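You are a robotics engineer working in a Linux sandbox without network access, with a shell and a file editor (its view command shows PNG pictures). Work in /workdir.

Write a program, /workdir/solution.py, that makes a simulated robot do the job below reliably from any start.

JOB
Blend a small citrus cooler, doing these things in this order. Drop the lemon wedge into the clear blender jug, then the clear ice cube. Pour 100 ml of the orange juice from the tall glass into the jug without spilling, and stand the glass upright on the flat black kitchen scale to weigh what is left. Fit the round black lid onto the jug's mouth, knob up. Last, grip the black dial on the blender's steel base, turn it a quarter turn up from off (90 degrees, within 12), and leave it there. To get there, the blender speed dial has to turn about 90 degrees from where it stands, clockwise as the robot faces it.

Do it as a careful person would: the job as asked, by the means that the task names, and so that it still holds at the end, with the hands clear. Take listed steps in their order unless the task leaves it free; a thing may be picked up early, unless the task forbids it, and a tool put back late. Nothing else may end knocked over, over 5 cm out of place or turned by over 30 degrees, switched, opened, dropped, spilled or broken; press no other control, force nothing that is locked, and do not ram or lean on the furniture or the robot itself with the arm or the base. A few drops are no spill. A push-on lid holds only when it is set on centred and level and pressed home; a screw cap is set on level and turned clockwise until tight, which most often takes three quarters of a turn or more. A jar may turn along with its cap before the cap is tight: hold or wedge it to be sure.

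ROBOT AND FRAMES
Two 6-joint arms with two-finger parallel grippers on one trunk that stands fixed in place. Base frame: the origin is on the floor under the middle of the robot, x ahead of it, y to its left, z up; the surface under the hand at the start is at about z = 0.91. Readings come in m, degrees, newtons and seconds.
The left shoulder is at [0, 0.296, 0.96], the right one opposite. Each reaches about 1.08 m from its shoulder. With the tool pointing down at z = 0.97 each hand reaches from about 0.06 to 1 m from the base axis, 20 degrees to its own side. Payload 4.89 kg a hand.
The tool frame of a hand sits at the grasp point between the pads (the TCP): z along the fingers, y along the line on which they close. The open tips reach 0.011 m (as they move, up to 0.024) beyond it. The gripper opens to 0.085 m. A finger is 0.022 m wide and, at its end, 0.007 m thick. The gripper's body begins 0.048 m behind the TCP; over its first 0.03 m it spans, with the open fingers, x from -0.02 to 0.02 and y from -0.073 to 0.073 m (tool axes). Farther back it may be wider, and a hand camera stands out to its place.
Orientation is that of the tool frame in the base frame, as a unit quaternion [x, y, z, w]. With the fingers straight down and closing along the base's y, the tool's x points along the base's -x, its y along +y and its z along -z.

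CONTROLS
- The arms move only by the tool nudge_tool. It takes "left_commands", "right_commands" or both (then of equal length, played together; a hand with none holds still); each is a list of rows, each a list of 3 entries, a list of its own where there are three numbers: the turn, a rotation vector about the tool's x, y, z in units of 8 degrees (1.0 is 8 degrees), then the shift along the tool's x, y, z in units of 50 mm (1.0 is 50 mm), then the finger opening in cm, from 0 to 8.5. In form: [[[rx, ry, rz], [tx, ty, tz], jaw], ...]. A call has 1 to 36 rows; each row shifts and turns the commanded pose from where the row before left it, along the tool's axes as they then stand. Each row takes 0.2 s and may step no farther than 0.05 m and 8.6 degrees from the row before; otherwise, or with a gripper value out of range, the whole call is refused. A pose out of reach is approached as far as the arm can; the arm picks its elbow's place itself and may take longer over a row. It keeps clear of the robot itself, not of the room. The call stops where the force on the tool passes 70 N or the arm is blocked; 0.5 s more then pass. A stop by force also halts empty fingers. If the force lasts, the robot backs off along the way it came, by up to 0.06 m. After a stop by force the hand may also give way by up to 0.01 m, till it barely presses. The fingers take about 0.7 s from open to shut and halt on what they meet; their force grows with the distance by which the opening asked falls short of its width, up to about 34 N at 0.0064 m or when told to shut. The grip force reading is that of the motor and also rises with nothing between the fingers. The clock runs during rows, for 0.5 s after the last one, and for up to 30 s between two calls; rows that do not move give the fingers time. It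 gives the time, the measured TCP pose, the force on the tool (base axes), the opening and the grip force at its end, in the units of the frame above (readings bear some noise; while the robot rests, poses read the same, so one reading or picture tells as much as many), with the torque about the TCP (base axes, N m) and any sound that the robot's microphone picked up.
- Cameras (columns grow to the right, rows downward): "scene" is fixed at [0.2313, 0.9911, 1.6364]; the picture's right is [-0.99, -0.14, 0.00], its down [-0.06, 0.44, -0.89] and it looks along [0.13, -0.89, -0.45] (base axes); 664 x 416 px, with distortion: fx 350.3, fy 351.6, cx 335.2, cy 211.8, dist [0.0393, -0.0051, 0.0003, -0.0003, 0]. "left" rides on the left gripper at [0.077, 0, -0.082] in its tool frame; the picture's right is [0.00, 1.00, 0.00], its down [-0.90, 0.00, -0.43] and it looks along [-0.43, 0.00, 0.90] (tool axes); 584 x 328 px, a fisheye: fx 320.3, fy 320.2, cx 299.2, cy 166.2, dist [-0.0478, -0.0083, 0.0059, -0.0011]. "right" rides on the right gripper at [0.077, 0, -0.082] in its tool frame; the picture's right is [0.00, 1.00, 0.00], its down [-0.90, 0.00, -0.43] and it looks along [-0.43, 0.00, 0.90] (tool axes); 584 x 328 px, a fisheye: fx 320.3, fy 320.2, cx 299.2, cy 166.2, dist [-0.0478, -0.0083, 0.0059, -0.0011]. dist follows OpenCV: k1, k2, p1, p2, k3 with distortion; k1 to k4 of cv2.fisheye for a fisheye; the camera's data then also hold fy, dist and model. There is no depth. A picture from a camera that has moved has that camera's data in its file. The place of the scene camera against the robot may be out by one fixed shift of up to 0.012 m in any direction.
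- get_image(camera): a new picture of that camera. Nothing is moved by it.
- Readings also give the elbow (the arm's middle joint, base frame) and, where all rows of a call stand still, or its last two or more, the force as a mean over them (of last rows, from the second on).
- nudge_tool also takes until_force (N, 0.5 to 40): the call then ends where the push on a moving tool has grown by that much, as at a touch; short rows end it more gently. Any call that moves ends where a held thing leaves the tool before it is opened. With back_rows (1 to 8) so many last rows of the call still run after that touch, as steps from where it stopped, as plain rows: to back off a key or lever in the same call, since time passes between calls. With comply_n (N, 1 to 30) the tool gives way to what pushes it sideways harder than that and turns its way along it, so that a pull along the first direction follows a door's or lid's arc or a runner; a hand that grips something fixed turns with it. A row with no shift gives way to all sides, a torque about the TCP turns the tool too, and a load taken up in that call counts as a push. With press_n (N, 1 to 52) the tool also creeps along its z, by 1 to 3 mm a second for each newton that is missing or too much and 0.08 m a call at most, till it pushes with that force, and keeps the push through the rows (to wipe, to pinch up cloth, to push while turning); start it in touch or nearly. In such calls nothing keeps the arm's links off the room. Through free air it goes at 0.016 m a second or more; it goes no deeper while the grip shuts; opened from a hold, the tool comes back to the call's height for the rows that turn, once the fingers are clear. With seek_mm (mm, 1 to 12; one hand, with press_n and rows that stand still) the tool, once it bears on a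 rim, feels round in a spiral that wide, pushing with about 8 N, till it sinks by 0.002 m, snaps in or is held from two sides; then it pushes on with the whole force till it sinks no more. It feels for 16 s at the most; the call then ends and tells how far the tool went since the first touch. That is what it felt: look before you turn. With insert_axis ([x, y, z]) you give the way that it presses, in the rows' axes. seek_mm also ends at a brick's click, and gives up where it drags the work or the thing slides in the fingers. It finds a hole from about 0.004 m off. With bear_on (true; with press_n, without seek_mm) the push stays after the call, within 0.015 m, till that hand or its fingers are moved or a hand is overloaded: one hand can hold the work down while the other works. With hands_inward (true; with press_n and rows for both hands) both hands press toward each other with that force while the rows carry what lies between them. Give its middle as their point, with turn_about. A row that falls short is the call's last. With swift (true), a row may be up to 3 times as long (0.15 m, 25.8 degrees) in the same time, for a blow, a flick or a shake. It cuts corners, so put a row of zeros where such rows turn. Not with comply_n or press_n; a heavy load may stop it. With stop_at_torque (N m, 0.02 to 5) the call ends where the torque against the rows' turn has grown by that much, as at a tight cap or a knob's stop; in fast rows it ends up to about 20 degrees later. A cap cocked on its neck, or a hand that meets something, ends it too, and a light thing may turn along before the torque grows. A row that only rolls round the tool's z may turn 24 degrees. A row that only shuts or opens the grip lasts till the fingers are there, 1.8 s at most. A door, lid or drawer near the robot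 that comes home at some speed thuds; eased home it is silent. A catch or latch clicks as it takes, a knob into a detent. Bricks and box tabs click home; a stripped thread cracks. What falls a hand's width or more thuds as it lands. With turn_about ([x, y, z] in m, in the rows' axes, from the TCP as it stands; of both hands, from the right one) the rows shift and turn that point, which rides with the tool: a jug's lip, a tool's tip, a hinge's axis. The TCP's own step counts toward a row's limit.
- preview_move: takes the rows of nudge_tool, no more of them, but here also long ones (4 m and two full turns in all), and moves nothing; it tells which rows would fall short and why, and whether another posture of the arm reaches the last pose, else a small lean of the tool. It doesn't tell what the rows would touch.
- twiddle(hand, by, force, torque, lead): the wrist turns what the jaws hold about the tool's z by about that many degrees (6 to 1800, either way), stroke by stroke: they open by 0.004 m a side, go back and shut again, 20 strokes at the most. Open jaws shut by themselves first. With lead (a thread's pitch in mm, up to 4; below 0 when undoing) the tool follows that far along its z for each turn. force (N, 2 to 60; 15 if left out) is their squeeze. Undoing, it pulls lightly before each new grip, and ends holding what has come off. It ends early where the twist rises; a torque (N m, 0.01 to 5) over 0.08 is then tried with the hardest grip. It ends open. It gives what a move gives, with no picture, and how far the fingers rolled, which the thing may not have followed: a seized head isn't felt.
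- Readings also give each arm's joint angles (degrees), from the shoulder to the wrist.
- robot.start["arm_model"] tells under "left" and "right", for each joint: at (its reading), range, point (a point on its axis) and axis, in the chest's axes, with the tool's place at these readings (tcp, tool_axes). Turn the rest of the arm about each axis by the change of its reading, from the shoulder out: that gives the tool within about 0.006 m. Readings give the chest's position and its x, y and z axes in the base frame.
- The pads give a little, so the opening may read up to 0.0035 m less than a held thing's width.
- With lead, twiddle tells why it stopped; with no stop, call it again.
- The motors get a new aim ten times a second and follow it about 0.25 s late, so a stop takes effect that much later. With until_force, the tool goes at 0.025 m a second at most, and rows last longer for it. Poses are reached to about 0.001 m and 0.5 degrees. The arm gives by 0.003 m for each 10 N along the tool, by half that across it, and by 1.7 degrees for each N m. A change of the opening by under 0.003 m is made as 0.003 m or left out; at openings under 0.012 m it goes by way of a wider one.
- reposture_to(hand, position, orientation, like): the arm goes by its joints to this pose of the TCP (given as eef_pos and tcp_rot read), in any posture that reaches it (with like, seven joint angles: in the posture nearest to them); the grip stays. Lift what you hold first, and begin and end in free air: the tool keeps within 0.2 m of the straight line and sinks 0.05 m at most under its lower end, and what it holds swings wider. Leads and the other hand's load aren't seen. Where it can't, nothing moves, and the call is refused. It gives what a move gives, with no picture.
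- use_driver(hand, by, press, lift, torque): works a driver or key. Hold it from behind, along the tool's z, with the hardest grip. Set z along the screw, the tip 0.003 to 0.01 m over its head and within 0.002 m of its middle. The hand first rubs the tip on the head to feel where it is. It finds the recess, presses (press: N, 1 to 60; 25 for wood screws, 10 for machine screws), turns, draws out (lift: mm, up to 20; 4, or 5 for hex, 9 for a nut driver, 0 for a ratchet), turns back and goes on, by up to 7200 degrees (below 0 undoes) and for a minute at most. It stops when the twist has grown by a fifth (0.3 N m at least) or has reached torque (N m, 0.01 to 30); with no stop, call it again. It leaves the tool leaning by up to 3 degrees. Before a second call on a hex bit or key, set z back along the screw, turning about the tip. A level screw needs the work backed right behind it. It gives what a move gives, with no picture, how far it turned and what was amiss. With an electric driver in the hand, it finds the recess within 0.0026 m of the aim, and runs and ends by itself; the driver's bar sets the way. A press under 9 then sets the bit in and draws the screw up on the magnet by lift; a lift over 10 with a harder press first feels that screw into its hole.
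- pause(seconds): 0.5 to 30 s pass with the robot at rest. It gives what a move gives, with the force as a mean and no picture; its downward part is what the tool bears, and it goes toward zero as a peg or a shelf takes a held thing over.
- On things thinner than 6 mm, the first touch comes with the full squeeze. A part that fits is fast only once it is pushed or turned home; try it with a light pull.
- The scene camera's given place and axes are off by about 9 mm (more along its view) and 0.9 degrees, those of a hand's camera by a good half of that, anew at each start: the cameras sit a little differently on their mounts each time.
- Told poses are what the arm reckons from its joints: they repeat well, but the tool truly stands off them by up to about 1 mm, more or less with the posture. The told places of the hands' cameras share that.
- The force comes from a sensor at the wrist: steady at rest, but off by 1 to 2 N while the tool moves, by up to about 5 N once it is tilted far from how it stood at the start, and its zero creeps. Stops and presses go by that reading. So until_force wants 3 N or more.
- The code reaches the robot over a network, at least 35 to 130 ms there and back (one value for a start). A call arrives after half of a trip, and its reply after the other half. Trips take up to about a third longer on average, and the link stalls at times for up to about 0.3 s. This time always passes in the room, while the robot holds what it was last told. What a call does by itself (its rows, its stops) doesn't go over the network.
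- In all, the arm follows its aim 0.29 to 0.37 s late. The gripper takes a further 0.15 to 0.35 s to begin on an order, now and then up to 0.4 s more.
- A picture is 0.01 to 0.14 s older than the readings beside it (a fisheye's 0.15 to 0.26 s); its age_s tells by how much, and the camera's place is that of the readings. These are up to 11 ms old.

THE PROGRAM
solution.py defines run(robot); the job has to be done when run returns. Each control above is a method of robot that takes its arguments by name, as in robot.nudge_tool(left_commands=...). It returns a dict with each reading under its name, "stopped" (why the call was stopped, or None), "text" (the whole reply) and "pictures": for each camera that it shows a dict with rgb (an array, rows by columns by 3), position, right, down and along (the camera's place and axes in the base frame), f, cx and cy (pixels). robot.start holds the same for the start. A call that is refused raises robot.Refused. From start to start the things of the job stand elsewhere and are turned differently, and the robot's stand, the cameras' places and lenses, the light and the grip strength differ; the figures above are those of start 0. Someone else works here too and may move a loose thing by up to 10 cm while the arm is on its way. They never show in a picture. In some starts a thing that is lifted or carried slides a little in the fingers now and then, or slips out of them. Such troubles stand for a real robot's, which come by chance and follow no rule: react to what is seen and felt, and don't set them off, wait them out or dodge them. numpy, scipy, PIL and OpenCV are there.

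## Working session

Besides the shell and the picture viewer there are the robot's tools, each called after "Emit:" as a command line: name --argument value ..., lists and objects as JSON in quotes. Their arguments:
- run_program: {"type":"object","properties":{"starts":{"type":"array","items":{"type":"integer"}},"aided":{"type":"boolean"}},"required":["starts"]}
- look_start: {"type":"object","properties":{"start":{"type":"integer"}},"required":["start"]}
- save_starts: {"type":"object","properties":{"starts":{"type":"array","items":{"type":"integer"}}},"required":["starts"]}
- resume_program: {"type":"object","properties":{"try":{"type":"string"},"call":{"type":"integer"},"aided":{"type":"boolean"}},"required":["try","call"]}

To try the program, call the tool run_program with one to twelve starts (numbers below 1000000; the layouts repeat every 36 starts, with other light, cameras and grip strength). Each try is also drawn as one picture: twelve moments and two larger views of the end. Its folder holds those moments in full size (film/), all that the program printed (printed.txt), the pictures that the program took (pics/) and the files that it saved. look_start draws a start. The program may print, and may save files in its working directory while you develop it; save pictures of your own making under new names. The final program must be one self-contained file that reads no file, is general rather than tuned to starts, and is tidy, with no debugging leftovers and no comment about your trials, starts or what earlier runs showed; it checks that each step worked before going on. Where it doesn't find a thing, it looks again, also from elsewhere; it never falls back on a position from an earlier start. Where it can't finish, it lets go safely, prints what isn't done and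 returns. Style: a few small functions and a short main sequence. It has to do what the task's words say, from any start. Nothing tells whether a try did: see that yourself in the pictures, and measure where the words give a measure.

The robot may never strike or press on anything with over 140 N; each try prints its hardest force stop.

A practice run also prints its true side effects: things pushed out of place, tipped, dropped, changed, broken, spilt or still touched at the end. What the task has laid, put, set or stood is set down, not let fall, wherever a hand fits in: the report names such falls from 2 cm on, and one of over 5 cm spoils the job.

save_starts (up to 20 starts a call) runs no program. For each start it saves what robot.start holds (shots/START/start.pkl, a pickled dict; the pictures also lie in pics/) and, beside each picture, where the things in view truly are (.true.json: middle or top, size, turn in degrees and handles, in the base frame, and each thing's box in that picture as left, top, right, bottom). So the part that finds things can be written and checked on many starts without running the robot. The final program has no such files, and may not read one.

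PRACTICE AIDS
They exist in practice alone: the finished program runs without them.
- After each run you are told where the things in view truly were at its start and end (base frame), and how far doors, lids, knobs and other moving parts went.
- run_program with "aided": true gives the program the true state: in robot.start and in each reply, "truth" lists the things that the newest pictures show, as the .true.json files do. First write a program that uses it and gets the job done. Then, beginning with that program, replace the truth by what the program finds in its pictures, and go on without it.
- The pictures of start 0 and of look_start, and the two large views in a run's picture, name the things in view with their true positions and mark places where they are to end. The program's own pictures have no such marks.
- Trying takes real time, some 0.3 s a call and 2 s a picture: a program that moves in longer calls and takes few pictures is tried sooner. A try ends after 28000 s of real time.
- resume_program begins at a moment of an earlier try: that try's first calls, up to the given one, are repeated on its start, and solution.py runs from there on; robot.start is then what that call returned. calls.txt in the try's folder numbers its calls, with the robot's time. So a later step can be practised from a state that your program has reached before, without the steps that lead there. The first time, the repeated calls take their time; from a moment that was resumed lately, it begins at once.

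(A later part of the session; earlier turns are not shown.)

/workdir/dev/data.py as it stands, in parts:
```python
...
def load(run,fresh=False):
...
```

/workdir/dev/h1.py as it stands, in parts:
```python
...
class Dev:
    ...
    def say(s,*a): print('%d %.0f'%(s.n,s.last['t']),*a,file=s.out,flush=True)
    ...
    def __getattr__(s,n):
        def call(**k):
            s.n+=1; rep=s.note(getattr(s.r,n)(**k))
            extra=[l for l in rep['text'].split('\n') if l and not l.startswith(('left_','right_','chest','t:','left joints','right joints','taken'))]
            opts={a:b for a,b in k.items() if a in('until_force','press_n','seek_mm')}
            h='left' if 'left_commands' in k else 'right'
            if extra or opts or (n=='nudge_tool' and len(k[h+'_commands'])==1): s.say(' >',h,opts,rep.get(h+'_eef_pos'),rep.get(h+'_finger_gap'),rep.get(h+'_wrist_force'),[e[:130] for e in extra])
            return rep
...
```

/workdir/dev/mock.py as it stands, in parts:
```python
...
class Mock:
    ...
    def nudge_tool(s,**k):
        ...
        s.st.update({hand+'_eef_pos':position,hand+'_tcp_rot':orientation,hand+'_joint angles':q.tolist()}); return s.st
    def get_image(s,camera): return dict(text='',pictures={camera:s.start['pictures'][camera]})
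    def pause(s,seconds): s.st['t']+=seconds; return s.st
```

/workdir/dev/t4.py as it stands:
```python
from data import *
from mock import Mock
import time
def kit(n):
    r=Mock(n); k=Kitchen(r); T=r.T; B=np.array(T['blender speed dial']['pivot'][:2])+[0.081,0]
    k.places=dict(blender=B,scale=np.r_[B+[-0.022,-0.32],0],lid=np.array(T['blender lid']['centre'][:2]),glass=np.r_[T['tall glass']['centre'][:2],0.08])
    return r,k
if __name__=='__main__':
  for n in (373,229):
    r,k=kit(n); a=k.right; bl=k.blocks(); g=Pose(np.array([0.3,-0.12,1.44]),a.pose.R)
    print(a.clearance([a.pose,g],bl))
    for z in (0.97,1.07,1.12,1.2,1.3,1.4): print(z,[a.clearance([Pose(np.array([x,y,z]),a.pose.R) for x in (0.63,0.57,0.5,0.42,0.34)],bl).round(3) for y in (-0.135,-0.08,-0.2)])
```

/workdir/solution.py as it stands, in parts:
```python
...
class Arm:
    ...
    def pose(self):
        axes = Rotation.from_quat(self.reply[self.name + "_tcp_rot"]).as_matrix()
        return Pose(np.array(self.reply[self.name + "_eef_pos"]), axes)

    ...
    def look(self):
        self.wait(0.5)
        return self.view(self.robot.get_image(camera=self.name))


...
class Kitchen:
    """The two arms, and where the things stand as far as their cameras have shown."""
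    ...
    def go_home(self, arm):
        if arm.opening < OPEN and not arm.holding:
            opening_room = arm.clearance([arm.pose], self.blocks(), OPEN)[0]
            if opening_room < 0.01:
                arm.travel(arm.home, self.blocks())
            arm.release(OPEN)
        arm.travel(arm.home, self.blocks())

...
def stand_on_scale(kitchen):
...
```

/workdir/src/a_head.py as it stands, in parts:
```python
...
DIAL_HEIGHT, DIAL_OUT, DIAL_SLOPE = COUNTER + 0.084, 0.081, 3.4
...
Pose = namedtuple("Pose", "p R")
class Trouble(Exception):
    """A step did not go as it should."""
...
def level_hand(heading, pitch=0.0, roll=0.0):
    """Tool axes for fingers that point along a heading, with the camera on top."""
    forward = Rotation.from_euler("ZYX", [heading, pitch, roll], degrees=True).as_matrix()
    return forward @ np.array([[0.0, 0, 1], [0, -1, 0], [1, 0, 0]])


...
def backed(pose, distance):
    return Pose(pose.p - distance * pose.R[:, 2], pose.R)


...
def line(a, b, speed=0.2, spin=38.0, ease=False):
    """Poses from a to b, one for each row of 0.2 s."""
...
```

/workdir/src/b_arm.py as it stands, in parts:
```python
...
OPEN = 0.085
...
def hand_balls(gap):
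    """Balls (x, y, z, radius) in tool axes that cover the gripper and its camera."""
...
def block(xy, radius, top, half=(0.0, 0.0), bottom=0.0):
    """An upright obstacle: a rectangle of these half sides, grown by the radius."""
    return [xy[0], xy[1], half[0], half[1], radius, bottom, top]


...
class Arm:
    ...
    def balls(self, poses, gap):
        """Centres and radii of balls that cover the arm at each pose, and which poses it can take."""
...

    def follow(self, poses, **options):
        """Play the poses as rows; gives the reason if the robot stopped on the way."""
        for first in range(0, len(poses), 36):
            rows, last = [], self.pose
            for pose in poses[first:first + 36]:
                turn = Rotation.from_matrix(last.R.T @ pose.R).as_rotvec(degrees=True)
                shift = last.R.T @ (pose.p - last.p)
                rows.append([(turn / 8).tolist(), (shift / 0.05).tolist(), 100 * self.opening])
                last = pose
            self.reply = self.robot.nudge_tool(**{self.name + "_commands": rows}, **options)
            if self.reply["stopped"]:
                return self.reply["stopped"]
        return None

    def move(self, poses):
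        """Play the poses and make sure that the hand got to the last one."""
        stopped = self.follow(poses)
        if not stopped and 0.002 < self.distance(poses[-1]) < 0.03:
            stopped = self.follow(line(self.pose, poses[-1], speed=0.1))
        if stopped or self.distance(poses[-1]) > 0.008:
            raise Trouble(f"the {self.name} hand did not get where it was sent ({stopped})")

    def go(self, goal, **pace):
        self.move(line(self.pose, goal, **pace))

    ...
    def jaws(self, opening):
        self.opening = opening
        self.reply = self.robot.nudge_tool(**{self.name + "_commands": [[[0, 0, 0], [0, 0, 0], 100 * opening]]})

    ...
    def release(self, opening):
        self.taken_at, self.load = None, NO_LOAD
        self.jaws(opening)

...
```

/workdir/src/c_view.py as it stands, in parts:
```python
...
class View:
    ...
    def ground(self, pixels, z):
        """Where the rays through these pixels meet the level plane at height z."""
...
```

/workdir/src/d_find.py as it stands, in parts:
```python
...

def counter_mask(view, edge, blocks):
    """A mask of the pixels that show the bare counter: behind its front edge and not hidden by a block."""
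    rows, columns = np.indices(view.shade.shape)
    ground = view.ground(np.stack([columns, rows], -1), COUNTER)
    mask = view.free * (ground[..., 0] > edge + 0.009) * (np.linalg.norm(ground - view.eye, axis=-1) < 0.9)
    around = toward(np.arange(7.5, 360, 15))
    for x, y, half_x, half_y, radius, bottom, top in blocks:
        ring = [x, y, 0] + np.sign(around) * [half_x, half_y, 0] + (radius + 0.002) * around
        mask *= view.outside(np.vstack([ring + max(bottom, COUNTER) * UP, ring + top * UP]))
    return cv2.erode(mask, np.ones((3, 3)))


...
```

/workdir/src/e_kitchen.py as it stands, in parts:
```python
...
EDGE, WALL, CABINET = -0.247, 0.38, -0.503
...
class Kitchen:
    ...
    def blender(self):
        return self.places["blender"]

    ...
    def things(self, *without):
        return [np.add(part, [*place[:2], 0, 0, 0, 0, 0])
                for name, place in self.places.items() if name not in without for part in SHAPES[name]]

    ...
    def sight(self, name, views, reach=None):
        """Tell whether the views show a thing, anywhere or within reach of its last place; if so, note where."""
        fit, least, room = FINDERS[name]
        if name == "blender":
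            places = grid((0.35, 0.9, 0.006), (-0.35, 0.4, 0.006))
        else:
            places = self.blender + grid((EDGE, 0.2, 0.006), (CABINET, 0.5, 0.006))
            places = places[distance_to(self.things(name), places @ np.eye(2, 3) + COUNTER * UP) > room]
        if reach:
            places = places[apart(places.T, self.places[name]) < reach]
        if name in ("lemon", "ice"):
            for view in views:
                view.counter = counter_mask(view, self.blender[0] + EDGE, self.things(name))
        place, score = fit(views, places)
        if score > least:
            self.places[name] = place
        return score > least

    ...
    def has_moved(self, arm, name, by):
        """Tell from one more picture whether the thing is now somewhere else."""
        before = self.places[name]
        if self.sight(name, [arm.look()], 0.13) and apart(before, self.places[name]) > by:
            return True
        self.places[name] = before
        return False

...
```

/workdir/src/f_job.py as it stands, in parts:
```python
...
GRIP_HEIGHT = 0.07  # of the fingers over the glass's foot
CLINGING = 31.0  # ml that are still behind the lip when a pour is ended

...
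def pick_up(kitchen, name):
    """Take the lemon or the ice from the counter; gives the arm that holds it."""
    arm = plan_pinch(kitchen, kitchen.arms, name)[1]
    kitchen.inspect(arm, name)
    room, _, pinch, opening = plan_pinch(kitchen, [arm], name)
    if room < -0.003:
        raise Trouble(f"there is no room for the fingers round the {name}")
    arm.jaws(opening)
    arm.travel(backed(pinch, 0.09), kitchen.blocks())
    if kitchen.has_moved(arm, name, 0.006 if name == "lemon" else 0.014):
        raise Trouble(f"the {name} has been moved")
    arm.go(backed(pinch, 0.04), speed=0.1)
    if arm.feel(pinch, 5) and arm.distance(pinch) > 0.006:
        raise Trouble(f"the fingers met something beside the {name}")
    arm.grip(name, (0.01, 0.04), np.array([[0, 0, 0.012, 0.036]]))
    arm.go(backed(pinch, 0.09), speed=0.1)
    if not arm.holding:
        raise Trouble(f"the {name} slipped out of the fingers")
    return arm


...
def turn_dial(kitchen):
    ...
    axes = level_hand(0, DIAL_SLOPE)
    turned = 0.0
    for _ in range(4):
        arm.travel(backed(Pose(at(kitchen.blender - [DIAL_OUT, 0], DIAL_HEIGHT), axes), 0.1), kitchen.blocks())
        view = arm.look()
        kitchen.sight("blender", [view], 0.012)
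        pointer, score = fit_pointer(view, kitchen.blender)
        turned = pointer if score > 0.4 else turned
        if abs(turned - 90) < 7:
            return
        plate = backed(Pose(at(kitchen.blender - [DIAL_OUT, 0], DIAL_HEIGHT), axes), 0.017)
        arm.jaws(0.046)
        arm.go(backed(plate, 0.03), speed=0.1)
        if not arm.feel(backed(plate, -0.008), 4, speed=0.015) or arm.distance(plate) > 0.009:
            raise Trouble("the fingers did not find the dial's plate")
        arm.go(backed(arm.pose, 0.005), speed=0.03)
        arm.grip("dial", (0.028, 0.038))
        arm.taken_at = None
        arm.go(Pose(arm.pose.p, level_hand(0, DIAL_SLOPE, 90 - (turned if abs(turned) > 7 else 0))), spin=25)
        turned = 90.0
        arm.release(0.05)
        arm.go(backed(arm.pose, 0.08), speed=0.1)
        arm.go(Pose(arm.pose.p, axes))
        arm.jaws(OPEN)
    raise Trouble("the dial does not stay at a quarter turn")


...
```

View /workdir/dev/v.png

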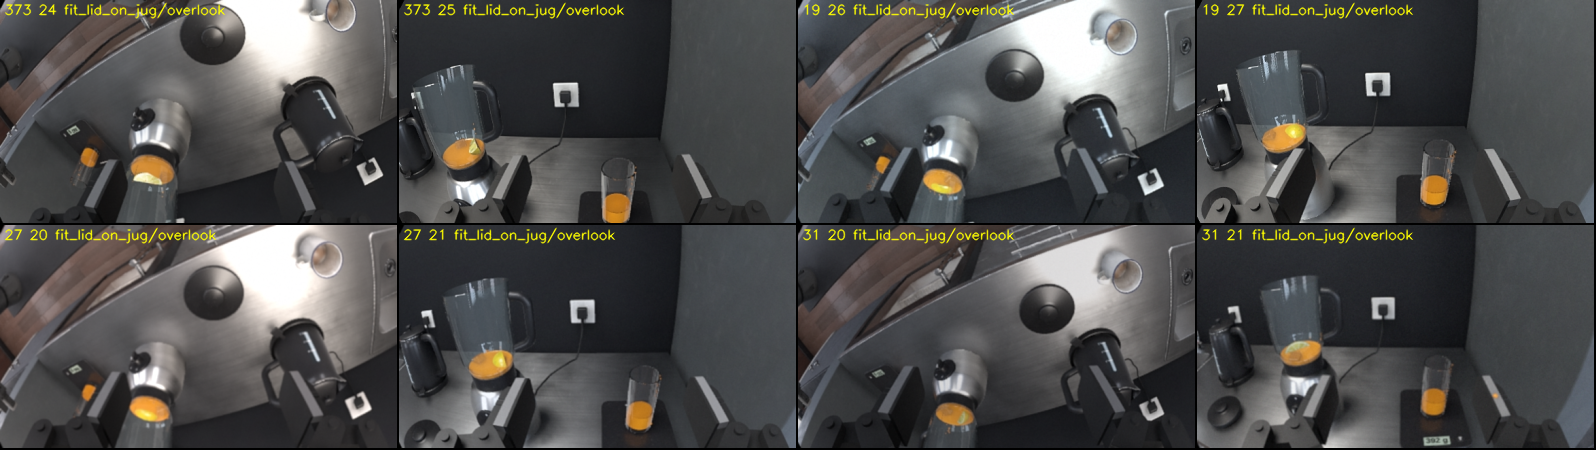

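```bash
cd /workdir && sed -n '/take_glass$/,/depth_in_hand/p' runs/013_start31/dev.txt | cut -c1-160; cat > dev/r2.py <<'EOF'

def run(robot):
    k=Kitchen(robot); B=np.array([0.65,0.07]); k.places=dict(blender=B,scale=np.r_[B+[-0.022,-0.32],0],lid=np.array([0.551,0.386]),glass=np.array([0.499,-0.065,0.08]))
    a=k.right; a.opening=0; a.taken_at=a.pose; a.load=np.array([[x, 0, 0, 0.037] for x in np.linspace(-0.05, 0.06, 7)]); k.juice_to_keep=100
    print(a.pose.p); stand_on_scale(k); k.go_home(a); a.look()
EOF
cat src/*.py dev/r2.py > solution.py
```

```text
59 101 pic 14 right take_glass
59 101    fit_juice 1 [ 0.4967 -0.0664  0.081 ] 0.6 err [-2.3 -1.4]
62 103 pic 15 right take_glass
62 103    fit_juice 1 [ 0.4972 -0.0661  0.0805] 0.56 err [-1.8 -1.1]
64 108  > right {'until_force': 4} [0.4974, -0.0651, 0.9797] 0.0852 [-2.8, 1.5, -1.4] []
65 110  > right {} [0.4973, -0.0654, 0.9798] 0.0617 [-2.6, 1.5, -1.3] []
66 112    juice_in_glass  201.34467485717587 
66 112    juice_in_glass  201.34467485717587 
70 121 pic 16 right depth_in_hand
```

Emit:
resume_program --try "013_start31" --call 66

```text
start 31: the program crashed; ended at 112 s after 0 calls; force stops 0; side effects: highball is still touched; picture: runs/015_start31/film.png
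truly, at the start (base frame, m): lemon wedge middle [0.419, -0.288, 0.918]; blender jug middle [0.65, 0.045, 1.163], turned -90.0 degrees; ice cube middle [0.423, -0.057, 0.922], turned -40.0 degrees; tall glass middle [0.499, -0.065, 0.985], turned -33.0 degrees; kitchen scale pan top [0.646, -0.25, 0.928], turned -90.0 degrees; blender lid middle [0.551, 0.386, 0.929], turned 6.0 degrees; blender speed dial middle [0.557, 0.07, 0.995], turned to 0.0 degrees (shut 0.0, open 120.0); kitchen scale tare button middle [0.542, -0.305, 0.929], slid to -0.0 (shut 0.0, open 0.002); kitchen scale middle [0.628, -0.25, 0.919], turned -90.0 degrees
truly, at the end (base frame, m): lemon wedge middle [0.665, 0.088, 1.097]; blender jug middle [0.65, 0.045, 1.163], turned -90.0 degrees; ice cube middle [0.616, 0.069, 1.098], turned 94.0 degrees; tall glass middle [0.498, -0.066, 1.045], turned -32.0 degrees; kitchen scale pan top [0.646, -0.25, 0.928], turned -90.0 degrees; blender lid middle [0.551, 0.386, 0.929], turned 6.0 degrees; blender speed dial middle [0.557, 0.07, 0.995], turned to 0.0 degrees (shut 0.0, open 120.0); blender middle [0.65, 0.07, 0.985], turned -90.0 degrees; kitchen scale middle [0.628, -0.25, 0.919], turned -90.0 degrees; kitchen scale tare button middle [0.542, -0.305, 0.929], slid to -0.0 (shut 0.0, open 0.002); blender cord middle [0.88, -0.03, 0.949]
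truly, parts that move: blender speed dial turns from 0 (shut) to 120 (open) degrees: 0 at the start, 0 to 0 on the way, 0 at the end; kitchen scale tare button slides from 0 (shut) to 2 (open) mm: -0 at the start, -0 to -0 on the way, -0 at the end; bottle cooler door turns from 0 (shut) to 112 (open) degrees: 0 at the start, 0 to 0 on the way, 0 at the end
Traceback (most recent call last):
  File "solution.py", line 1169, in run
    k=Kitchen(robot); B=np.array([0.65,0.07]); k.places=dict(blender=B,scale=np.r_[B+[-0.022,-0.32],0],lid=np.array([0.551,0.386]),glass=np.array([0.499,-0.065,0.08]))
  File "solution.py", line 717, in __init__
    self.views = [arm.view(robot.start) for arm in self.arms]
                  ~~~~~~~~^^^^^^^^^^^^^
  File "solution.py", line 352, in view
    picture = reply["pictures"][self.name]
              ~~~~~~~~~~~~~~~~~^^^^^^^^^^^
KeyError: 'left'
```

```bash
cd /workdir && sed -i "s/^    k=Kitchen(robot);/    robot.start['pictures']={c:robot.get_image(camera=c)['pictures'][c] for c in ('left','right')}\n    k=Kitchen(robot);/" dev/r2.py && cat src/*.py dev/r2.py > solution.py
```

```text
(no output)
```

Emit:
resume_program --try "013_start31" --call 66

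```text
start 31: the program ran to its end; ended at 133 s after 15 calls; force stops 0; side effects: none; picture: runs/016_start31/film.png
truly, at the start (base frame, m): lemon wedge middle [0.419, -0.288, 0.918]; blender jug middle [0.65, 0.045, 1.163], turned -90.0 degrees; ice cube middle [0.423, -0.057, 0.922], turned -40.0 degrees; tall glass middle [0.499, -0.065, 0.985], turned -33.0 degrees; kitchen scale pan top [0.646, -0.25, 0.928], turned -90.0 degrees; blender lid middle [0.551, 0.386, 0.929], turned 6.0 degrees; blender speed dial middle [0.557, 0.07, 0.995], turned to 0.0 degrees (shut 0.0, open 120.0); kitchen scale tare button middle [0.542, -0.305, 0.929], slid to -0.0 (shut 0.0, open 0.002); kitchen scale middle [0.628, -0.25, 0.919], turned -90.0 degrees
truly, at the end (base frame, m): lemon wedge middle [0.665, 0.088, 1.097]; blender jug middle [0.65, 0.045, 1.163], turned -90.0 degrees; ice cube middle [0.616, 0.069, 1.098], turned 94.0 degrees; tall glass middle [0.649, -0.251, 1.003], turned -51.0 degrees; kitchen scale pan top [0.646, -0.25, 0.928], turned -90.0 degrees; blender lid middle [0.551, 0.386, 0.929], turned 6.0 degrees; blender speed dial middle [0.557, 0.07, 0.995], turned to 0.0 degrees (shut 0.0, open 120.0); kitchen scale tare button middle [0.542, -0.305, 0.929], slid to -0.0 (shut 0.0, open 0.002)
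truly, parts that move: blender speed dial turns from 0 (shut) to 120 (open) degrees: 0 at the start, 0 to 0 on the way, 0 at the end; kitchen scale tare button slides from 0 (shut) to 2 (open) mm: -0 at the start, -0 to -0 on the way, -0 at the end
[ 0.4964 -0.0661  1.0397]
-6 ml of juice are in the jug.
```

```bash
cd /workdir && ls runs/016_start31/pics; python3 -c "
import cv2,glob,pickle,numpy as np
f=sorted(glob.glob('runs/016_start31/pics/*right.png'))[-1]
a=cv2.imread(f); b=pickle.load(open('runs/013_start31/log.pkl','rb'))[21]['pic']['rgb'][:,:,::-1]
cv2.imwrite('dev/v.png',np.hstack([cv2.resize(x[170:328,260:480],None,fx=3.2,fy=3.2,interpolation=cv2.INTER_CUBIC) for x in (a,b)]))"
```

```text
085_left.json
085_left.png
086_right.json
086_right.png
089_right.json
089_right.png
098_right.json
098_right.png
101_right.json
101_right.png
```

View /workdir/dev/v.png

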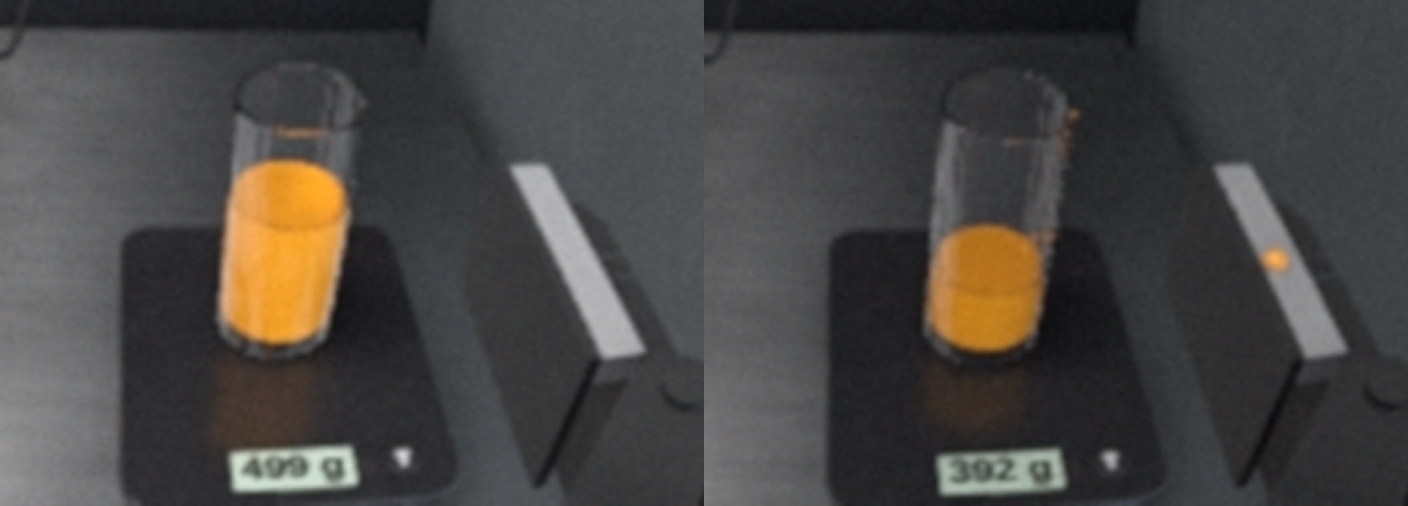

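```bash
cd /workdir && python3 - <<'EOF'
def sub(f,a,b):
    s=open(f).read(); assert s.count(a)==1,(f,a,s.count(a)); open(f,'w').write(s.replace(a,b))
f='src/b_arm.py'
s=open(f).read(); i=s.index('    def follow'); j=s.index('    def move(')
s=s[:i]+'''    def commands(self, poses):
        """The rows that lead from the present pose through these."""
        rows = []
        for last, pose in zip([self.pose] + poses, poses):
            turn = Rotation.from_matrix(last.R.T @ pose.R).as_rotvec(degrees=True)
            shift = last.R.T @ (pose.p - last.p)
            rows.append([(turn / 8).tolist(), (shift / 0.05).tolist(), 100 * self.opening])
        return {self.name + "_commands": rows}

    def reaches(self, poses):
        """Whether the robot expects to get through these poses without falling short."""
        spaced = poses[::-1][::1 + len(poses) // 37][::-1]
        return "would fall short" not in self.robot.preview_move(**self.commands(spaced))["text"]

    def follow(self, poses, **options):
        """Play the poses as rows; gives the reason if the robot stopped on the way."""
        if not self.reaches(poses):
            raise Trouble(f"the {self.name} hand cannot reach where it is to go")
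        for first in range(0, len(poses), 36):
            self.reply = self.robot.nudge_tool(**self.commands(poses[first:first + 36]), **options)
            if self.reply["stopped"]:
                return self.reply["stopped"]
        return None

'''+s[j:]
open(f,'w').write(s)
sub(f,'''            if way:
''','''            if way and self.reaches(way[1:]):
''')
f='src/f_job.py'
sub(f,'CLINGING = 31.0','CLINGING = 28.0')
sub(f,'''    if kitchen.has_moved(arm, name, 0.006 if name == "lemon" else 0.014):
''','''    if name == "lemon" and kitchen.has_moved(arm, name, 0.01):
''')
sub(f,'''        arm.go(Pose(arm.pose.p, level_hand(0, DIAL_SLOPE, 90 - (turned if abs(turned) > 7 else 0))), spin=25)
        turned = 90.0
        arm.release(0.05)
        arm.go(backed(arm.pose, 0.08), speed=0.1)
        arm.go(Pose(arm.pose.p, axes))
        arm.jaws(OPEN)
''','''        roll = 90 - (turned if abs(turned) > 6 else 0)
        arm.follow(line(arm.pose, Pose(arm.pose.p, level_hand(0, DIAL_SLOPE, roll)), spin=25))
        turned = 90.0
        arm.release(0.05)
        arm.go(Pose(backed(arm.pose, 0.01).p, axes))
        arm.go(backed(plate, 0.08), speed=0.1)
        arm.jaws(OPEN)
''')
sub(f,'if abs(turned - 90) < 7:','if abs(turned - 90) < 6:')
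sub('src/d_find.py','''def counter_mask(view, edge, blocks):
    """A mask of the pixels that show the bare counter: behind its front edge and not hidden by a block."""''','''def counter_mask(view, corner, blocks):
    """A mask of the pixels that show the bare counter, whose front right corner is given."""''')
sub('src/d_find.py','''view.free * (ground[..., 0] > edge + 0.009) *''','''view.free * (ground[..., :2] > corner + [0.009, 0.025]).all(-1) *''')
sub('src/e_kitchen.py','self.blender[0] + EDGE, self.things(name))','self.blender + [EDGE, CABINET], self.things(name))')
sub('src/e_kitchen.py','(CABINET, 0.5, 0.006))','(CABINET + 0.03, 0.5, 0.006))')
sub('dev/mock.py','''    def get_image''','''    def preview_move(s,**k):
        assert all(len(v)<=36 for v in k.values()); return dict(text='')
    def get_image''')
sub('dev/h1.py','''            h='left' if''','''            if n=='preview_move':
                if 'short' in rep['text']: s.say(' PREVIEW',rep['text'])
                return rep
            h='left' if''')
sub('dev/h1.py','e[:130] for e in extra','e[:130] if "by as much" in e else e for e in extra')
EOF
cat > dev/t7.py <<'EOF'
from t4 import *
r,k=kit(5); a=k.right; a.reply=dict(a.reply); a.reply['right_joint angles']=[0,0,0,0,0,-100,0]
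p=np.array([0.4466,0.1196,0.9954])
for roll in (-30,-15,0,30,45,60,75,90,100):
    out=[]
    for d in (0,0.01,0.02,0.03,0.05,0.08):
        c,rad,able=a.balls([Pose(p-[d,0,0],level_hand(0,3.4,roll))],0.05); c=c[0]; n=len(hand_balls(0.05))
        H=[i for i in range(n) if hand_balls(0.05)[i,2]>-0.13]; A=list(range(n+3,n+15))
        D=cdist(c[H],c[A])-rad[H][:,None]-rad[A]; i,j=np.unravel_index(D.argmin(),D.shape); out.append((round(D.min(),3),int(H[i]),int(j)))
    print(roll,*[f'{float(x):.3f}/{i}/{j}' for x,i,j in out])
print(hand_balls(0.05))
EOF
cd dev; python3 t7.py
```

```text
-30 0.024/24/11 0.023/24/11 0.021/24/11 0.020/24/11 0.016/24/11 0.012/24/11
-15 0.012/24/11 0.010/24/11 0.009/24/11 0.007/23/10 0.001/23/10 -0.008/23/10
0 -0.005/23/10 -0.008/23/10 -0.010/23/10 -0.013/23/10 -0.019/23/10 -0.027/23/10
30 -0.028/23/10 -0.029/23/10 -0.030/23/10 -0.032/23/10 -0.034/23/10 -0.035/23/10
45 -0.020/23/10 -0.021/23/10 -0.021/23/10 -0.021/23/10 -0.021/23/10 -0.019/23/10
60 -0.003/23/10 -0.003/23/10 -0.003/23/10 -0.003/23/10 -0.002/23/10 0.001/23/10
75 0.017/23/10 0.017/23/10 0.017/23/10 0.018/23/10 0.019/23/10 0.020/17/10
90 0.028/17/10 0.026/17/10 0.025/17/10 0.023/17/10 0.019/17/10 0.013/17/10
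100 0.024/17/10 0.022/17/10 0.021/17/10 0.019/17/10 0.015/17/10 0.010/17/10
[[-0.006   0.029   0.0155  0.005 ]
 [-0.0045  0.0305  0.0035  0.0065]
 [-0.003   0.032  -0.0095  0.008 ]
 [ 0.006   0.029   0.0155  0.005 ]
 [ 0.0045  0.0305  0.0035  0.0065]
 [ 0.003   0.032  -0.0095  0.008 ]
 [ 0.      0.037  -0.0255  0.017 ]
 [ 0.      0.0465 -0.058   0.021 ]
 [ 0.      0.043  -0.082   0.023 ]
 [-0.006  -0.029   0.0155  0.005 ]
 [-0.0045 -0.0305  0.0035  0.0065]
 [-0.003  -0.032  -0.0095  0.008 ]
 [ 0.006  -0.029   0.0155  0.005 ]
 [ 0.0045 -0.0305  0.0035  0.0065]
 [ 0.003  -0.032  -0.0095  0.008 ]
 [ 0.     -0.037  -0.0255  0.017 ]
 [ 0.     -0.0465 -0.058   0.021 ]
 [ 0.     -0.043  -0.082   0.023 ]
 [ 0.      0.     -0.08    0.032 ]
 [ 0.      0.     -0.115   0.043 ]
 [ 0.      0.     -0.155   0.045 ]
 [ 0.      0.     -0.2     0.045 ]
 [ 0.      0.     -0.26    0.044 ]
 [ 0.082   0.     -0.092   0.032 ]
 [ 0.055   0.     -0.125   0.025 ]]
```

```bash
cd /workdir/dev && python3 smoke.py dev 5 && cd .. && cat src/*.py dev/h1.py > solution.py
```

```text
start 5 103 ml of juice are in the jug.
The job is done.
   sim 175 cpu 7
```

Emit:
run_program --starts '[409,396,397,398,400,403,404,407]' --aided true

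```text
start 409: the program ran to its end; ended at 247 s after 269 calls; force stops 0; side effects: none; picture: runs/017_start409/film.png
truly, at the start (base frame, m): lemon wedge middle [0.604, -0.015, 0.918]; blender jug middle [0.55, 0.095, 1.163], turned -90.0 degrees; ice cube middle [0.551, 0.315, 0.922], turned -149.0 degrees; tall glass middle [0.49, -0.05, 0.985], turned -90.0 degrees; kitchen scale pan top [0.546, -0.2, 0.928], turned -90.0 degrees; blender lid middle [0.373, 0.356, 0.929], turned -7.0 degrees; blender speed dial middle [0.457, 0.12, 0.995], turned to 0.0 degrees (shut 0.0, open 120.0)
truly, at the end (base frame, m): blender jug middle [0.55, 0.095, 1.163], turned -90.0 degrees; ice cube middle [0.551, 0.315, 0.922], turned -149.0 degrees; tall glass middle [0.49, -0.05, 0.985], turned -90.0 degrees; kitchen scale pan top [0.546, -0.2, 0.928], turned -90.0 degrees; blender lid middle [0.373, 0.356, 0.929], turned -7.0 degrees; blender speed dial middle [0.457, 0.12, 0.995], turned to 0.0 degrees (shut 0.0, open 120.0); blender drive middle [0.55, 0.12, 1.056], turned to 0.0 degrees (shut 0.0, open 180.0); kettle lid middle [0.669, 0.535, 1.125], turned to -0.0 degrees (shut 0.0, open 82.0)
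truly, parts that move: blender speed dial turns from 0 (shut) to 120 (open) degrees: 0 at the start, 0 to 0 on the way, 0 at the end; blender drive turns from 0 (shut) to 180 (open) degrees: 0 at the start, 0 to 0 on the way, 0 at the end; kettle lid turns from 0 (shut) to 82 (open) degrees: -0 at the start, -0 to -0 on the way, -0 at the end; kettle switch turns from 0 (shut) to 14 (open) degrees: 0 at the start, 0 to 0 on the way, 0 at the end; top sink unit drawer slides from 0 (shut) to 475 (open) mm: 0 at the start, 0 to 0 on the way, 0 at the end; kitchen scale tare button slides from 0 (shut) to 2 (open) mm: -0 at the start, -0 to -0 on the way, -0 at the end
Trouble: there is no clear way for the right hand.
Trouble: there is no clear way for the right hand.
Trouble: there is no clear way for the right hand.
Trouble: the lemon is not where it seemed to be.
Not done: drop the lemon wedge into the jug; drop the ice cube into the jug; pour the juice and stand the glass on the scale; fit the lid; turn the dial.

start 396: the program ran to its end; ended at 267 s after 242 calls; force stops 0; side effects: none; picture: runs/017_start396/film.png
truly, at the start (base frame, m): lemon wedge middle [0.372, -0.153, 0.918]; blender jug middle [0.55, -0.005, 1.163], turned -90.0 degrees; ice cube middle [0.388, -0.003, 0.922], turned 29.0 degrees; tall glass middle [0.49, -0.15, 0.985], turned -90.0 degrees; kitchen scale pan top [0.546, -0.3, 0.928], turned -90.0 degrees; blender lid middle [0.426, 0.362, 0.929], turned -26.0 degrees; blender speed dial middle [0.457, 0.02, 0.995], turned to 0.0 degrees (shut 0.0, open 120.0)
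truly, at the end (base frame, m): lemon wedge middle [0.551, -0.011, 1.103]; blender jug middle [0.55, -0.005, 1.163], turned -90.0 degrees; ice cube middle [0.579, 0.038, 1.099], turned 34.0 degrees; tall glass middle [0.547, -0.302, 1.003], turned -115.0 degrees; kitchen scale pan top [0.546, -0.3, 0.928], turned -90.0 degrees; blender lid middle [0.55, 0.02, 1.272], turned -26.0 degrees; blender speed dial middle [0.457, 0.02, 0.995], turned to 88.2 degrees (shut 0.0, open 120.0); kitchen scale tare button middle [0.442, -0.355, 0.929], slid to -0.0 (shut 0.0, open 0.002); blender middle [0.55, 0.02, 0.985], turned -90.0 degrees; kitchen scale middle [0.528, -0.3, 0.919], turned -90.0 degrees; kettle lid middle [0.669, 0.435, 1.125], turned to -0.0 degrees (shut 0.0, open 82.0); enamel mug middle [0.4, 0.535, 0.95], turned -90.0 degrees
truly, parts that move: blender speed dial turns from 0 (shut) to 120 (open) degrees: 0 at the start, 0 to 94.7 on the way, 88.2 at the end; kettle lid turns from 0 (shut) to 82 (open) degrees: -0 at the start, -0 to -0 on the way, -0 at the end; blender drive turns from 0 (shut) to 180 (open) degrees: 0 at the start, 0 to 0 on the way, 0 at the end; kettle switch turns from 0 (shut) to 14 (open) degrees: 0 at the start, 0 to 0 on the way, 0 at the end; kitchen scale tare button slides from 0 (shut) to 2 (open) mm: -0 at the start, -0 to -0 on the way, -0 at the end; bottle cooler door turns from 0 (shut) to 112 (open) degrees: 0 at the start, 0 to 0 on the way, 0 at the end; top sink unit drawer slides from 0 (shut) to 475 (open) mm: 0 at the start, 0 to 0 on the way, 0 at the end; second sink unit drawer slides from 0 (shut) to 475 (open) mm: 0 at the start, 0 to 0 on the way, 0 at the end
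93 ml of juice are in the jug.
The job is done.

start 397: the program ran to its end; ended at 276 s after 232 calls; force stops 0; side effects: none; picture: runs/017_start397/film.png
truly, at the start (base frame, m): lemon wedge middle [0.402, -0.11, 0.918]; blender jug middle [0.6, -0.005, 1.163], turned -90.0 degrees; ice cube middle [0.435, 0.264, 0.922], turned -87.0 degrees; tall glass middle [0.409, -0.191, 0.985], turned 105.0 degrees; kitchen scale pan top [0.596, -0.3, 0.928], turned -90.0 degrees; blender lid middle [0.426, 0.376, 0.929], turned 79.0 degrees; blender speed dial middle [0.507, 0.02, 0.995], turned to 0.0 degrees (shut 0.0, open 120.0)
truly, at the end (base frame, m): lemon wedge middle [0.586, -0.006, 1.102]; blender jug middle [0.6, -0.005, 1.163], turned -90.0 degrees; ice cube middle [0.587, 0.051, 1.099], turned -69.0 degrees; tall glass middle [0.598, -0.302, 1.003], turned 80.0 degrees; kitchen scale pan top [0.596, -0.3, 0.928], turned -90.0 degrees; blender lid middle [0.6, 0.02, 1.272], turned 78.0 degrees; blender speed dial middle [0.507, 0.02, 0.995], turned to 92.4 degrees (shut 0.0, open 120.0); kitchen scale tare button middle [0.492, -0.355, 0.929], slid to -0.0 (shut 0.0, open 0.002); blender middle [0.6, 0.02, 0.985], turned -90.0 degrees; kitchen scale middle [0.578, -0.3, 0.919], turned -90.0 degrees
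truly, parts that move: blender speed dial turns from 0 (shut) to 120 (open) degrees: 0 at the start, 0 to 98.4 on the way, 92.4 at the end; blender drive turns from 0 (shut) to 180 (open) degrees: 0 at the start, 0 to 0 on the way, 0 at the end; kitchen scale tare button slides from 0 (shut) to 2 (open) mm: -0 at the start, -0 to -0 on the way, -0 at the end; bottle cooler door turns from 0 (shut) to 112 (open) degrees: 0 at the start, 0 to 0 on the way, 0 at the end; kettle switch turns from 0 (shut) to 14 (open) degrees: 0 at the start, 0 to 0 on the way, 0 at the end; top sink unit drawer slides from 0 (shut) to 475 (open) mm: 0 at the start, 0 to 0 on the way, 0 at the end; kettle lid turns from 0 (shut) to 82 (open) degrees: -0 at the start, -0 to -0 on the way, -0 at the end; second sink unit drawer slides from 0 (shut) to 475 (open) mm: 0 at the start, 0 to 0 on the way, 0 at the end
92 ml of juice are in the jug.
The job is done.

start 398: the program ran to its end; ended at 270 s after 225 calls; force stops 0; side effects: none; picture: runs/017_start398/film.png
truly, at the start (base frame, m): lemon wedge middle [0.388, -0.198, 0.918]; blender jug middle [0.6, 0.045, 1.163], turned -90.0 degrees; ice cube middle [0.401, 0.355, 0.922], turned 43.0 degrees; tall glass middle [0.46, -0.081, 0.985], turned 84.0 degrees; kitchen scale pan top [0.596, -0.25, 0.928], turned -90.0 degrees; blender lid middle [0.418, 0.139, 0.929], turned 1.0 degrees; blender speed dial middle [0.507, 0.07, 0.995], turned to 0.0 degrees (shut 0.0, open 120.0); kitchen scale tare button middle [0.492, -0.305, 0.929], slid to -0.0 (shut 0.0, open 0.002); kitchen scale middle [0.578, -0.25, 0.919], turned -90.0 degrees
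truly, at the end (base frame, m): lemon wedge middle [0.624, 0.054, 1.095]; blender jug middle [0.6, 0.045, 1.163], turned -90.0 degrees; ice cube middle [0.572, 0.055, 1.098], turned -71.0 degrees; tall glass middle [0.602, -0.253, 1.003], turned 52.0 degrees; kitchen scale pan top [0.596, -0.25, 0.928], turned -90.0 degrees; blender lid middle [0.598, 0.07, 1.272], turned 0.0 degrees; blender speed dial middle [0.507, 0.071, 0.995], turned to 92.1 degrees (shut 0.0, open 120.0); kitchen scale tare button middle [0.492, -0.305, 0.929], slid to -0.0 (shut 0.0, open 0.002); kitchen scale middle [0.578, -0.25, 0.919], turned -90.0 degrees
truly, parts that move: blender speed dial turns from 0 (shut) to 120 (open) degrees: 0 at the start, 0 to 92.1 on the way, 92.1 at the end; kitchen scale tare button slides from 0 (shut) to 2 (open) mm: -0 at the start, -0 to -0 on the way, -0 at the end; kettle switch turns from 0 (shut) to 14 (open) degrees: 0 at the start, 0 to 0 on the way, 0 at the end; blender drive turns from 0 (shut) to 180 (open) degrees: 0 at the start, 0 to 0 on the way, 0 at the end; top sink unit drawer slides from 0 (shut) to 475 (open) mm: 0 at the start, 0 to 0 on the way, 0 at the end; kettle lid turns from 0 (shut) to 82 (open) degrees: -0 at the start, -0 to -0 on the way, -0 at the end; second sink unit drawer slides from 0 (shut) to 475 (open) mm: 0 at the start, 0 to 0 on the way, 0 at the end
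97 ml of juice are in the jug.
The job is done.

start 400: the program ran to its end; ended at 284 s after 266 calls; force stops 0; side effects: none; picture: runs/017_start400/film.png
truly, at the start (base frame, m): lemon wedge middle [0.442, -0.17, 0.918]; blender jug middle [0.65, 0.095, 1.163], turned -90.0 degrees; ice cube middle [0.513, 0.099, 0.922], turned -83.0 degrees; tall glass middle [0.524, -0.028, 0.985], turned -142.0 degrees; kitchen scale pan top [0.646, -0.2, 0.928], turned -90.0 degrees; blender lid middle [0.52, 0.364, 0.929], turned -118.0 degrees; blender speed dial middle [0.557, 0.12, 0.995], turned to 0.0 degrees (shut 0.0, open 120.0); kitchen scale tare button middle [0.542, -0.255, 0.929], slid to -0.0 (shut 0.0, open 0.002); kitchen scale middle [0.628, -0.2, 0.919], turned -90.0 degrees
truly, at the end (base frame, m): lemon wedge middle [0.625, 0.102, 1.099]; blender jug middle [0.65, 0.095, 1.163], turned -90.0 degrees; ice cube middle [0.657, 0.154, 1.099], turned -105.0 degrees; tall glass middle [0.651, -0.201, 1.003], turned -168.0 degrees; kitchen scale pan top [0.646, -0.2, 0.928], turned -90.0 degrees; blender lid middle [0.649, 0.122, 1.272], turned -117.0 degrees; blender speed dial middle [0.557, 0.12, 0.995], turned to 88.8 degrees (shut 0.0, open 120.0); kitchen scale tare button middle [0.542, -0.255, 0.929], slid to -0.0 (shut 0.0, open 0.002); kitchen scale middle [0.628, -0.2, 0.919], turned -90.0 degrees
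truly, parts that move: blender speed dial turns from 0 (shut) to 120 (open) degrees: 0 at the start, 0 to 94.6 on the way, 88.8 at the end; kitchen scale tare button slides from 0 (shut) to 2 (open) mm: -0 at the start, -0 to -0 on the way, -0 at the end; kettle switch turns from 0 (shut) to 14 (open) degrees: 0 at the start, 0 to 0 on the way, 0 at the end; top sink unit drawer slides from 0 (shut) to 475 (open) mm: 0 at the start, 0 to 0 on the way, 0 at the end; kettle lid turns from 0 (shut) to 82 (open) degrees: -0 at the start, -0 to -0 on the way, -0 at the end; second sink unit drawer slides from 0 (shut) to 475 (open) mm: 0 at the start, 0 to 0 on the way, 0 at the end
92 ml of juice are in the jug.
Trouble: the fingers met something beside the lid's knob.
The job is done.

start 403: the program ran to its end; ended at 428 s after 363 calls; force stops 0; side effects: blender jug tipped; spilled 90 ml or g; blender jug was pushed out of place; something was spilt; picture: runs/017_start403/film.png
truly, at the start (base frame, m): lemon wedge middle [0.385, -0.018, 0.918]; blender jug middle [0.6, 0.045, 1.163], turned -90.0 degrees; ice cube middle [0.481, -0.025, 0.922], turned 149.0 degrees; tall glass middle [0.403, -0.145, 0.985], turned 6.0 degrees; kitchen scale pan top [0.596, -0.25, 0.928], turned -90.0 degrees; blender lid middle [0.5, 0.287, 0.929], turned 67.0 degrees; blender speed dial middle [0.507, 0.07, 0.995], turned to 0.0 degrees (shut 0.0, open 120.0)
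truly, at the end (base frame, m): lemon wedge middle [0.788, -0.259, 0.923]; blender jug middle [0.718, -0.186, 0.965], turned -144.0 degrees; tall glass middle [0.603, -0.255, 1.003], turned -25.0 degrees; kitchen scale pan top [0.596, -0.25, 0.928], turned -90.0 degrees; blender lid middle [0.496, 0.287, 0.929], turned 50.0 degrees; blender speed dial middle [0.507, 0.07, 0.995], turned to 0.0 degrees (shut 0.0, open 120.0); kitchen scale tare button middle [0.492, -0.305, 0.929], slid to -0.0 (shut 0.0, open 0.002); blender drive middle [0.6, 0.07, 1.056], turned to -0.0 degrees (shut 0.0, open 180.0); kitchen scale middle [0.578, -0.25, 0.919], turned -90.0 degrees
truly, parts that move: blender speed dial turns from 0 (shut) to 120 (open) degrees: 0 at the start, 0 to 0 on the way, 0 at the end; kitchen scale tare button slides from 0 (shut) to 2 (open) mm: -0 at the start, -0 to -0 on the way, -0 at the end; bottle cooler door turns from 0 (shut) to 112 (open) degrees: 0 at the start, 0 to 0 on the way, 0 at the end; blender drive turns from 0 (shut) to 180 (open) degrees: -0 at the start, -0 to -0 on the way, -0 at the end; kettle switch turns from 0 (shut) to 14 (open) degrees: 0 at the start, 0 to 0 on the way, 0 at the end; top sink unit drawer slides from 0 (shut) to 475 (open) mm: 0 at the start, 0 to 0 on the way, 0 at the end; kettle lid turns from 0 (shut) to 82 (open) degrees: -0 at the start, -0 to -0 on the way, -0 at the end; second sink unit drawer slides from 0 (shut) to 475 (open) mm: 0 at the start, 0 to 0 on the way, 0 at the end
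Trouble: the juice does not show in the hand.
92 ml of juice are in the jug.
Trouble: the lid did not meet the jug.
Trouble: the lid did not meet the jug.
Trouble: the lid did not meet the jug.
Trouble: the left hand did not get where it was sent (stopped in row 5 (left hand): the held thing left the tool; the commanded pose is now the measured one).
Not done: fit the lid; turn the dial.

start 404: the program ran to its end; ended at 256 s after 233 calls; force stops 0; side effects: none; picture: runs/017_start404/film.png
truly, at the start (base frame, m): lemon wedge middle [0.34, -0.012, 0.918]; blender jug middle [0.55, 0.045, 1.163], turned -90.0 degrees; ice cube middle [0.537, 0.203, 0.922], turned -43.0 degrees; tall glass middle [0.46, -0.108, 0.985], turned 80.0 degrees; kitchen scale pan top [0.546, -0.25, 0.928], turned -90.0 degrees; blender lid middle [0.383, 0.27, 0.929], turned 180.0 degrees; blender speed dial middle [0.457, 0.07, 0.995], turned to 0.0 degrees (shut 0.0, open 120.0); kitchen scale tare button middle [0.442, -0.305, 0.929], slid to -0.0 (shut 0.0, open 0.002); kitchen scale middle [0.528, -0.25, 0.919], turned -90.0 degrees; blender drive middle [0.55, 0.07, 1.056], turned to 0.0 degrees (shut 0.0, open 180.0); blender middle [0.55, 0.07, 0.985], turned -90.0 degrees
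truly, at the end (base frame, m): lemon wedge middle [0.551, 0.049, 1.098]; blender jug middle [0.55, 0.045, 1.163], turned -90.0 degrees; ice cube middle [0.581, 0.085, 1.099], turned -62.0 degrees; tall glass middle [0.549, -0.251, 1.003], turned 52.0 degrees; kitchen scale pan top [0.546, -0.25, 0.928], turned -90.0 degrees; blender lid middle [0.549, 0.07, 1.272], turned 179.0 degrees; blender speed dial middle [0.457, 0.07, 0.995], turned to 91.5 degrees (shut 0.0, open 120.0); kitchen scale tare button middle [0.442, -0.305, 0.929], slid to -0.0 (shut 0.0, open 0.002); kitchen scale middle [0.528, -0.25, 0.919], turned -90.0 degrees; blender middle [0.55, 0.07, 0.985], turned -90.0 degrees; kettle lid middle [0.669, 0.485, 1.125], turned to -0.0 degrees (shut 0.0, open 82.0)
truly, parts that move: blender speed dial turns from 0 (shut) to 120 (open) degrees: 0 at the start, 0 to 91.5 on the way, 91.5 at the end; kitchen scale tare button slides from 0 (shut) to 2 (open) mm: -0 at the start, -0 to -0 on the way, -0 at the end; blender drive turns from 0 (shut) to 180 (open) degrees: 0 at the start, 0 to 0 on the way, 0 at the end; kettle lid turns from 0 (shut) to 82 (open) degrees: -0 at the start, -0 to -0 on the way, -0 at the end; kettle switch turns from 0 (shut) to 14 (open) degrees: 0 at the start, 0 to 0 on the way, 0 at the end; top sink unit drawer slides from 0 (shut) to 475 (open) mm: 0 at the start, 0 to 0 on the way, 0 at the end; bottle cooler door turns from 0 (shut) to 112 (open) degrees: 0 at the start, 0 to 0 on the way, 0 at the end; second sink unit drawer slides from 0 (shut) to 475 (open) mm: 0 at the start, 0 to 0 on the way, 0 at the end
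90 ml of juice are in the jug.
The job is done.

start 407: the program ran to its end; ended at 408 s after 354 calls; force stops 0; side effects: blender jug tipped; spilled 96 ml or g; blender jug was pushed out of place; something was spilt; picture: runs/017_start407/film.png
truly, at the start (base frame, m): lemon wedge middle [0.42, -0.041, 0.918]; blender jug middle [0.6, 0.095, 1.163], turned -90.0 degrees; ice cube middle [0.599, 0.304, 0.922], turned 124.0 degrees; tall glass middle [0.584, -0.059, 0.985], turned -170.0 degrees; kitchen scale pan top [0.596, -0.2, 0.928], turned -90.0 degrees; blender lid middle [0.48, 0.25, 0.929], turned -90.0 degrees; blender speed dial middle [0.507, 0.12, 0.995], turned to 0.0 degrees (shut 0.0, open 120.0); kitchen scale tare button middle [0.492, -0.255, 0.929], slid to -0.0 (shut 0.0, open 0.002); kitchen scale middle [0.578, -0.2, 0.919], turned -90.0 degrees
truly, at the end (base frame, m): lemon wedge middle [0.755, -0.064, 0.928]; blender jug middle [0.776, -0.1, 0.961], turned -114.0 degrees; tall glass middle [0.598, -0.204, 1.003], turned 160.0 degrees; kitchen scale pan top [0.594, -0.201, 0.928], turned -90.0 degrees; blender lid middle [0.482, 0.252, 0.929], turned -91.0 degrees; blender speed dial middle [0.507, 0.12, 0.995], turned to 0.0 degrees (shut 0.0, open 120.0); kitchen scale tare button middle [0.49, -0.256, 0.929], slid to -0.0 (shut 0.0, open 0.002); kitchen scale middle [0.576, -0.201, 0.919], turned -90.0 degrees; blender drive middle [0.6, 0.12, 1.056], turned to 0.0 degrees (shut 0.0, open 180.0)
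truly, parts that move: blender speed dial turns from 0 (shut) to 120 (open) degrees: 0 at the start, 0 to 0 on the way, 0 at the end; kitchen scale tare button slides from 0 (shut) to 2 (open) mm: -0 at the start, -0 to -0 on the way, -0 at the end; kettle switch turns from 0 (shut) to 14 (open) degrees: 0 at the start, 0 to 0 on the way, 0 at the end; kettle lid turns from 0 (shut) to 82 (open) degrees: -0 at the start, -0 to -0 on the way, -0 at the end; bottle cooler door turns from 0 (shut) to 112 (open) degrees: 0 at the start, 0 to 0 on the way, 0 at the end; top sink unit drawer slides from 0 (shut) to 475 (open) mm: 0 at the start, 0 to 0 on the way, 0 at the end; second sink unit drawer slides from 0 (shut) to 475 (open) mm: 0 at the start, 0 to 0 on the way, 0 at the end; blender drive turns from 0 (shut) to 180 (open) degrees: 0 at the start, 0 to 0 on the way, 0 at the end
94 ml of juice are in the jug.
Trouble: the lid did not meet the jug.
Trouble: the lid did not meet the jug.
Trouble: the lid did not meet the jug.
Trouble: the lid did not meet the jug.
Not done: fit the lid; turn the dial.
```

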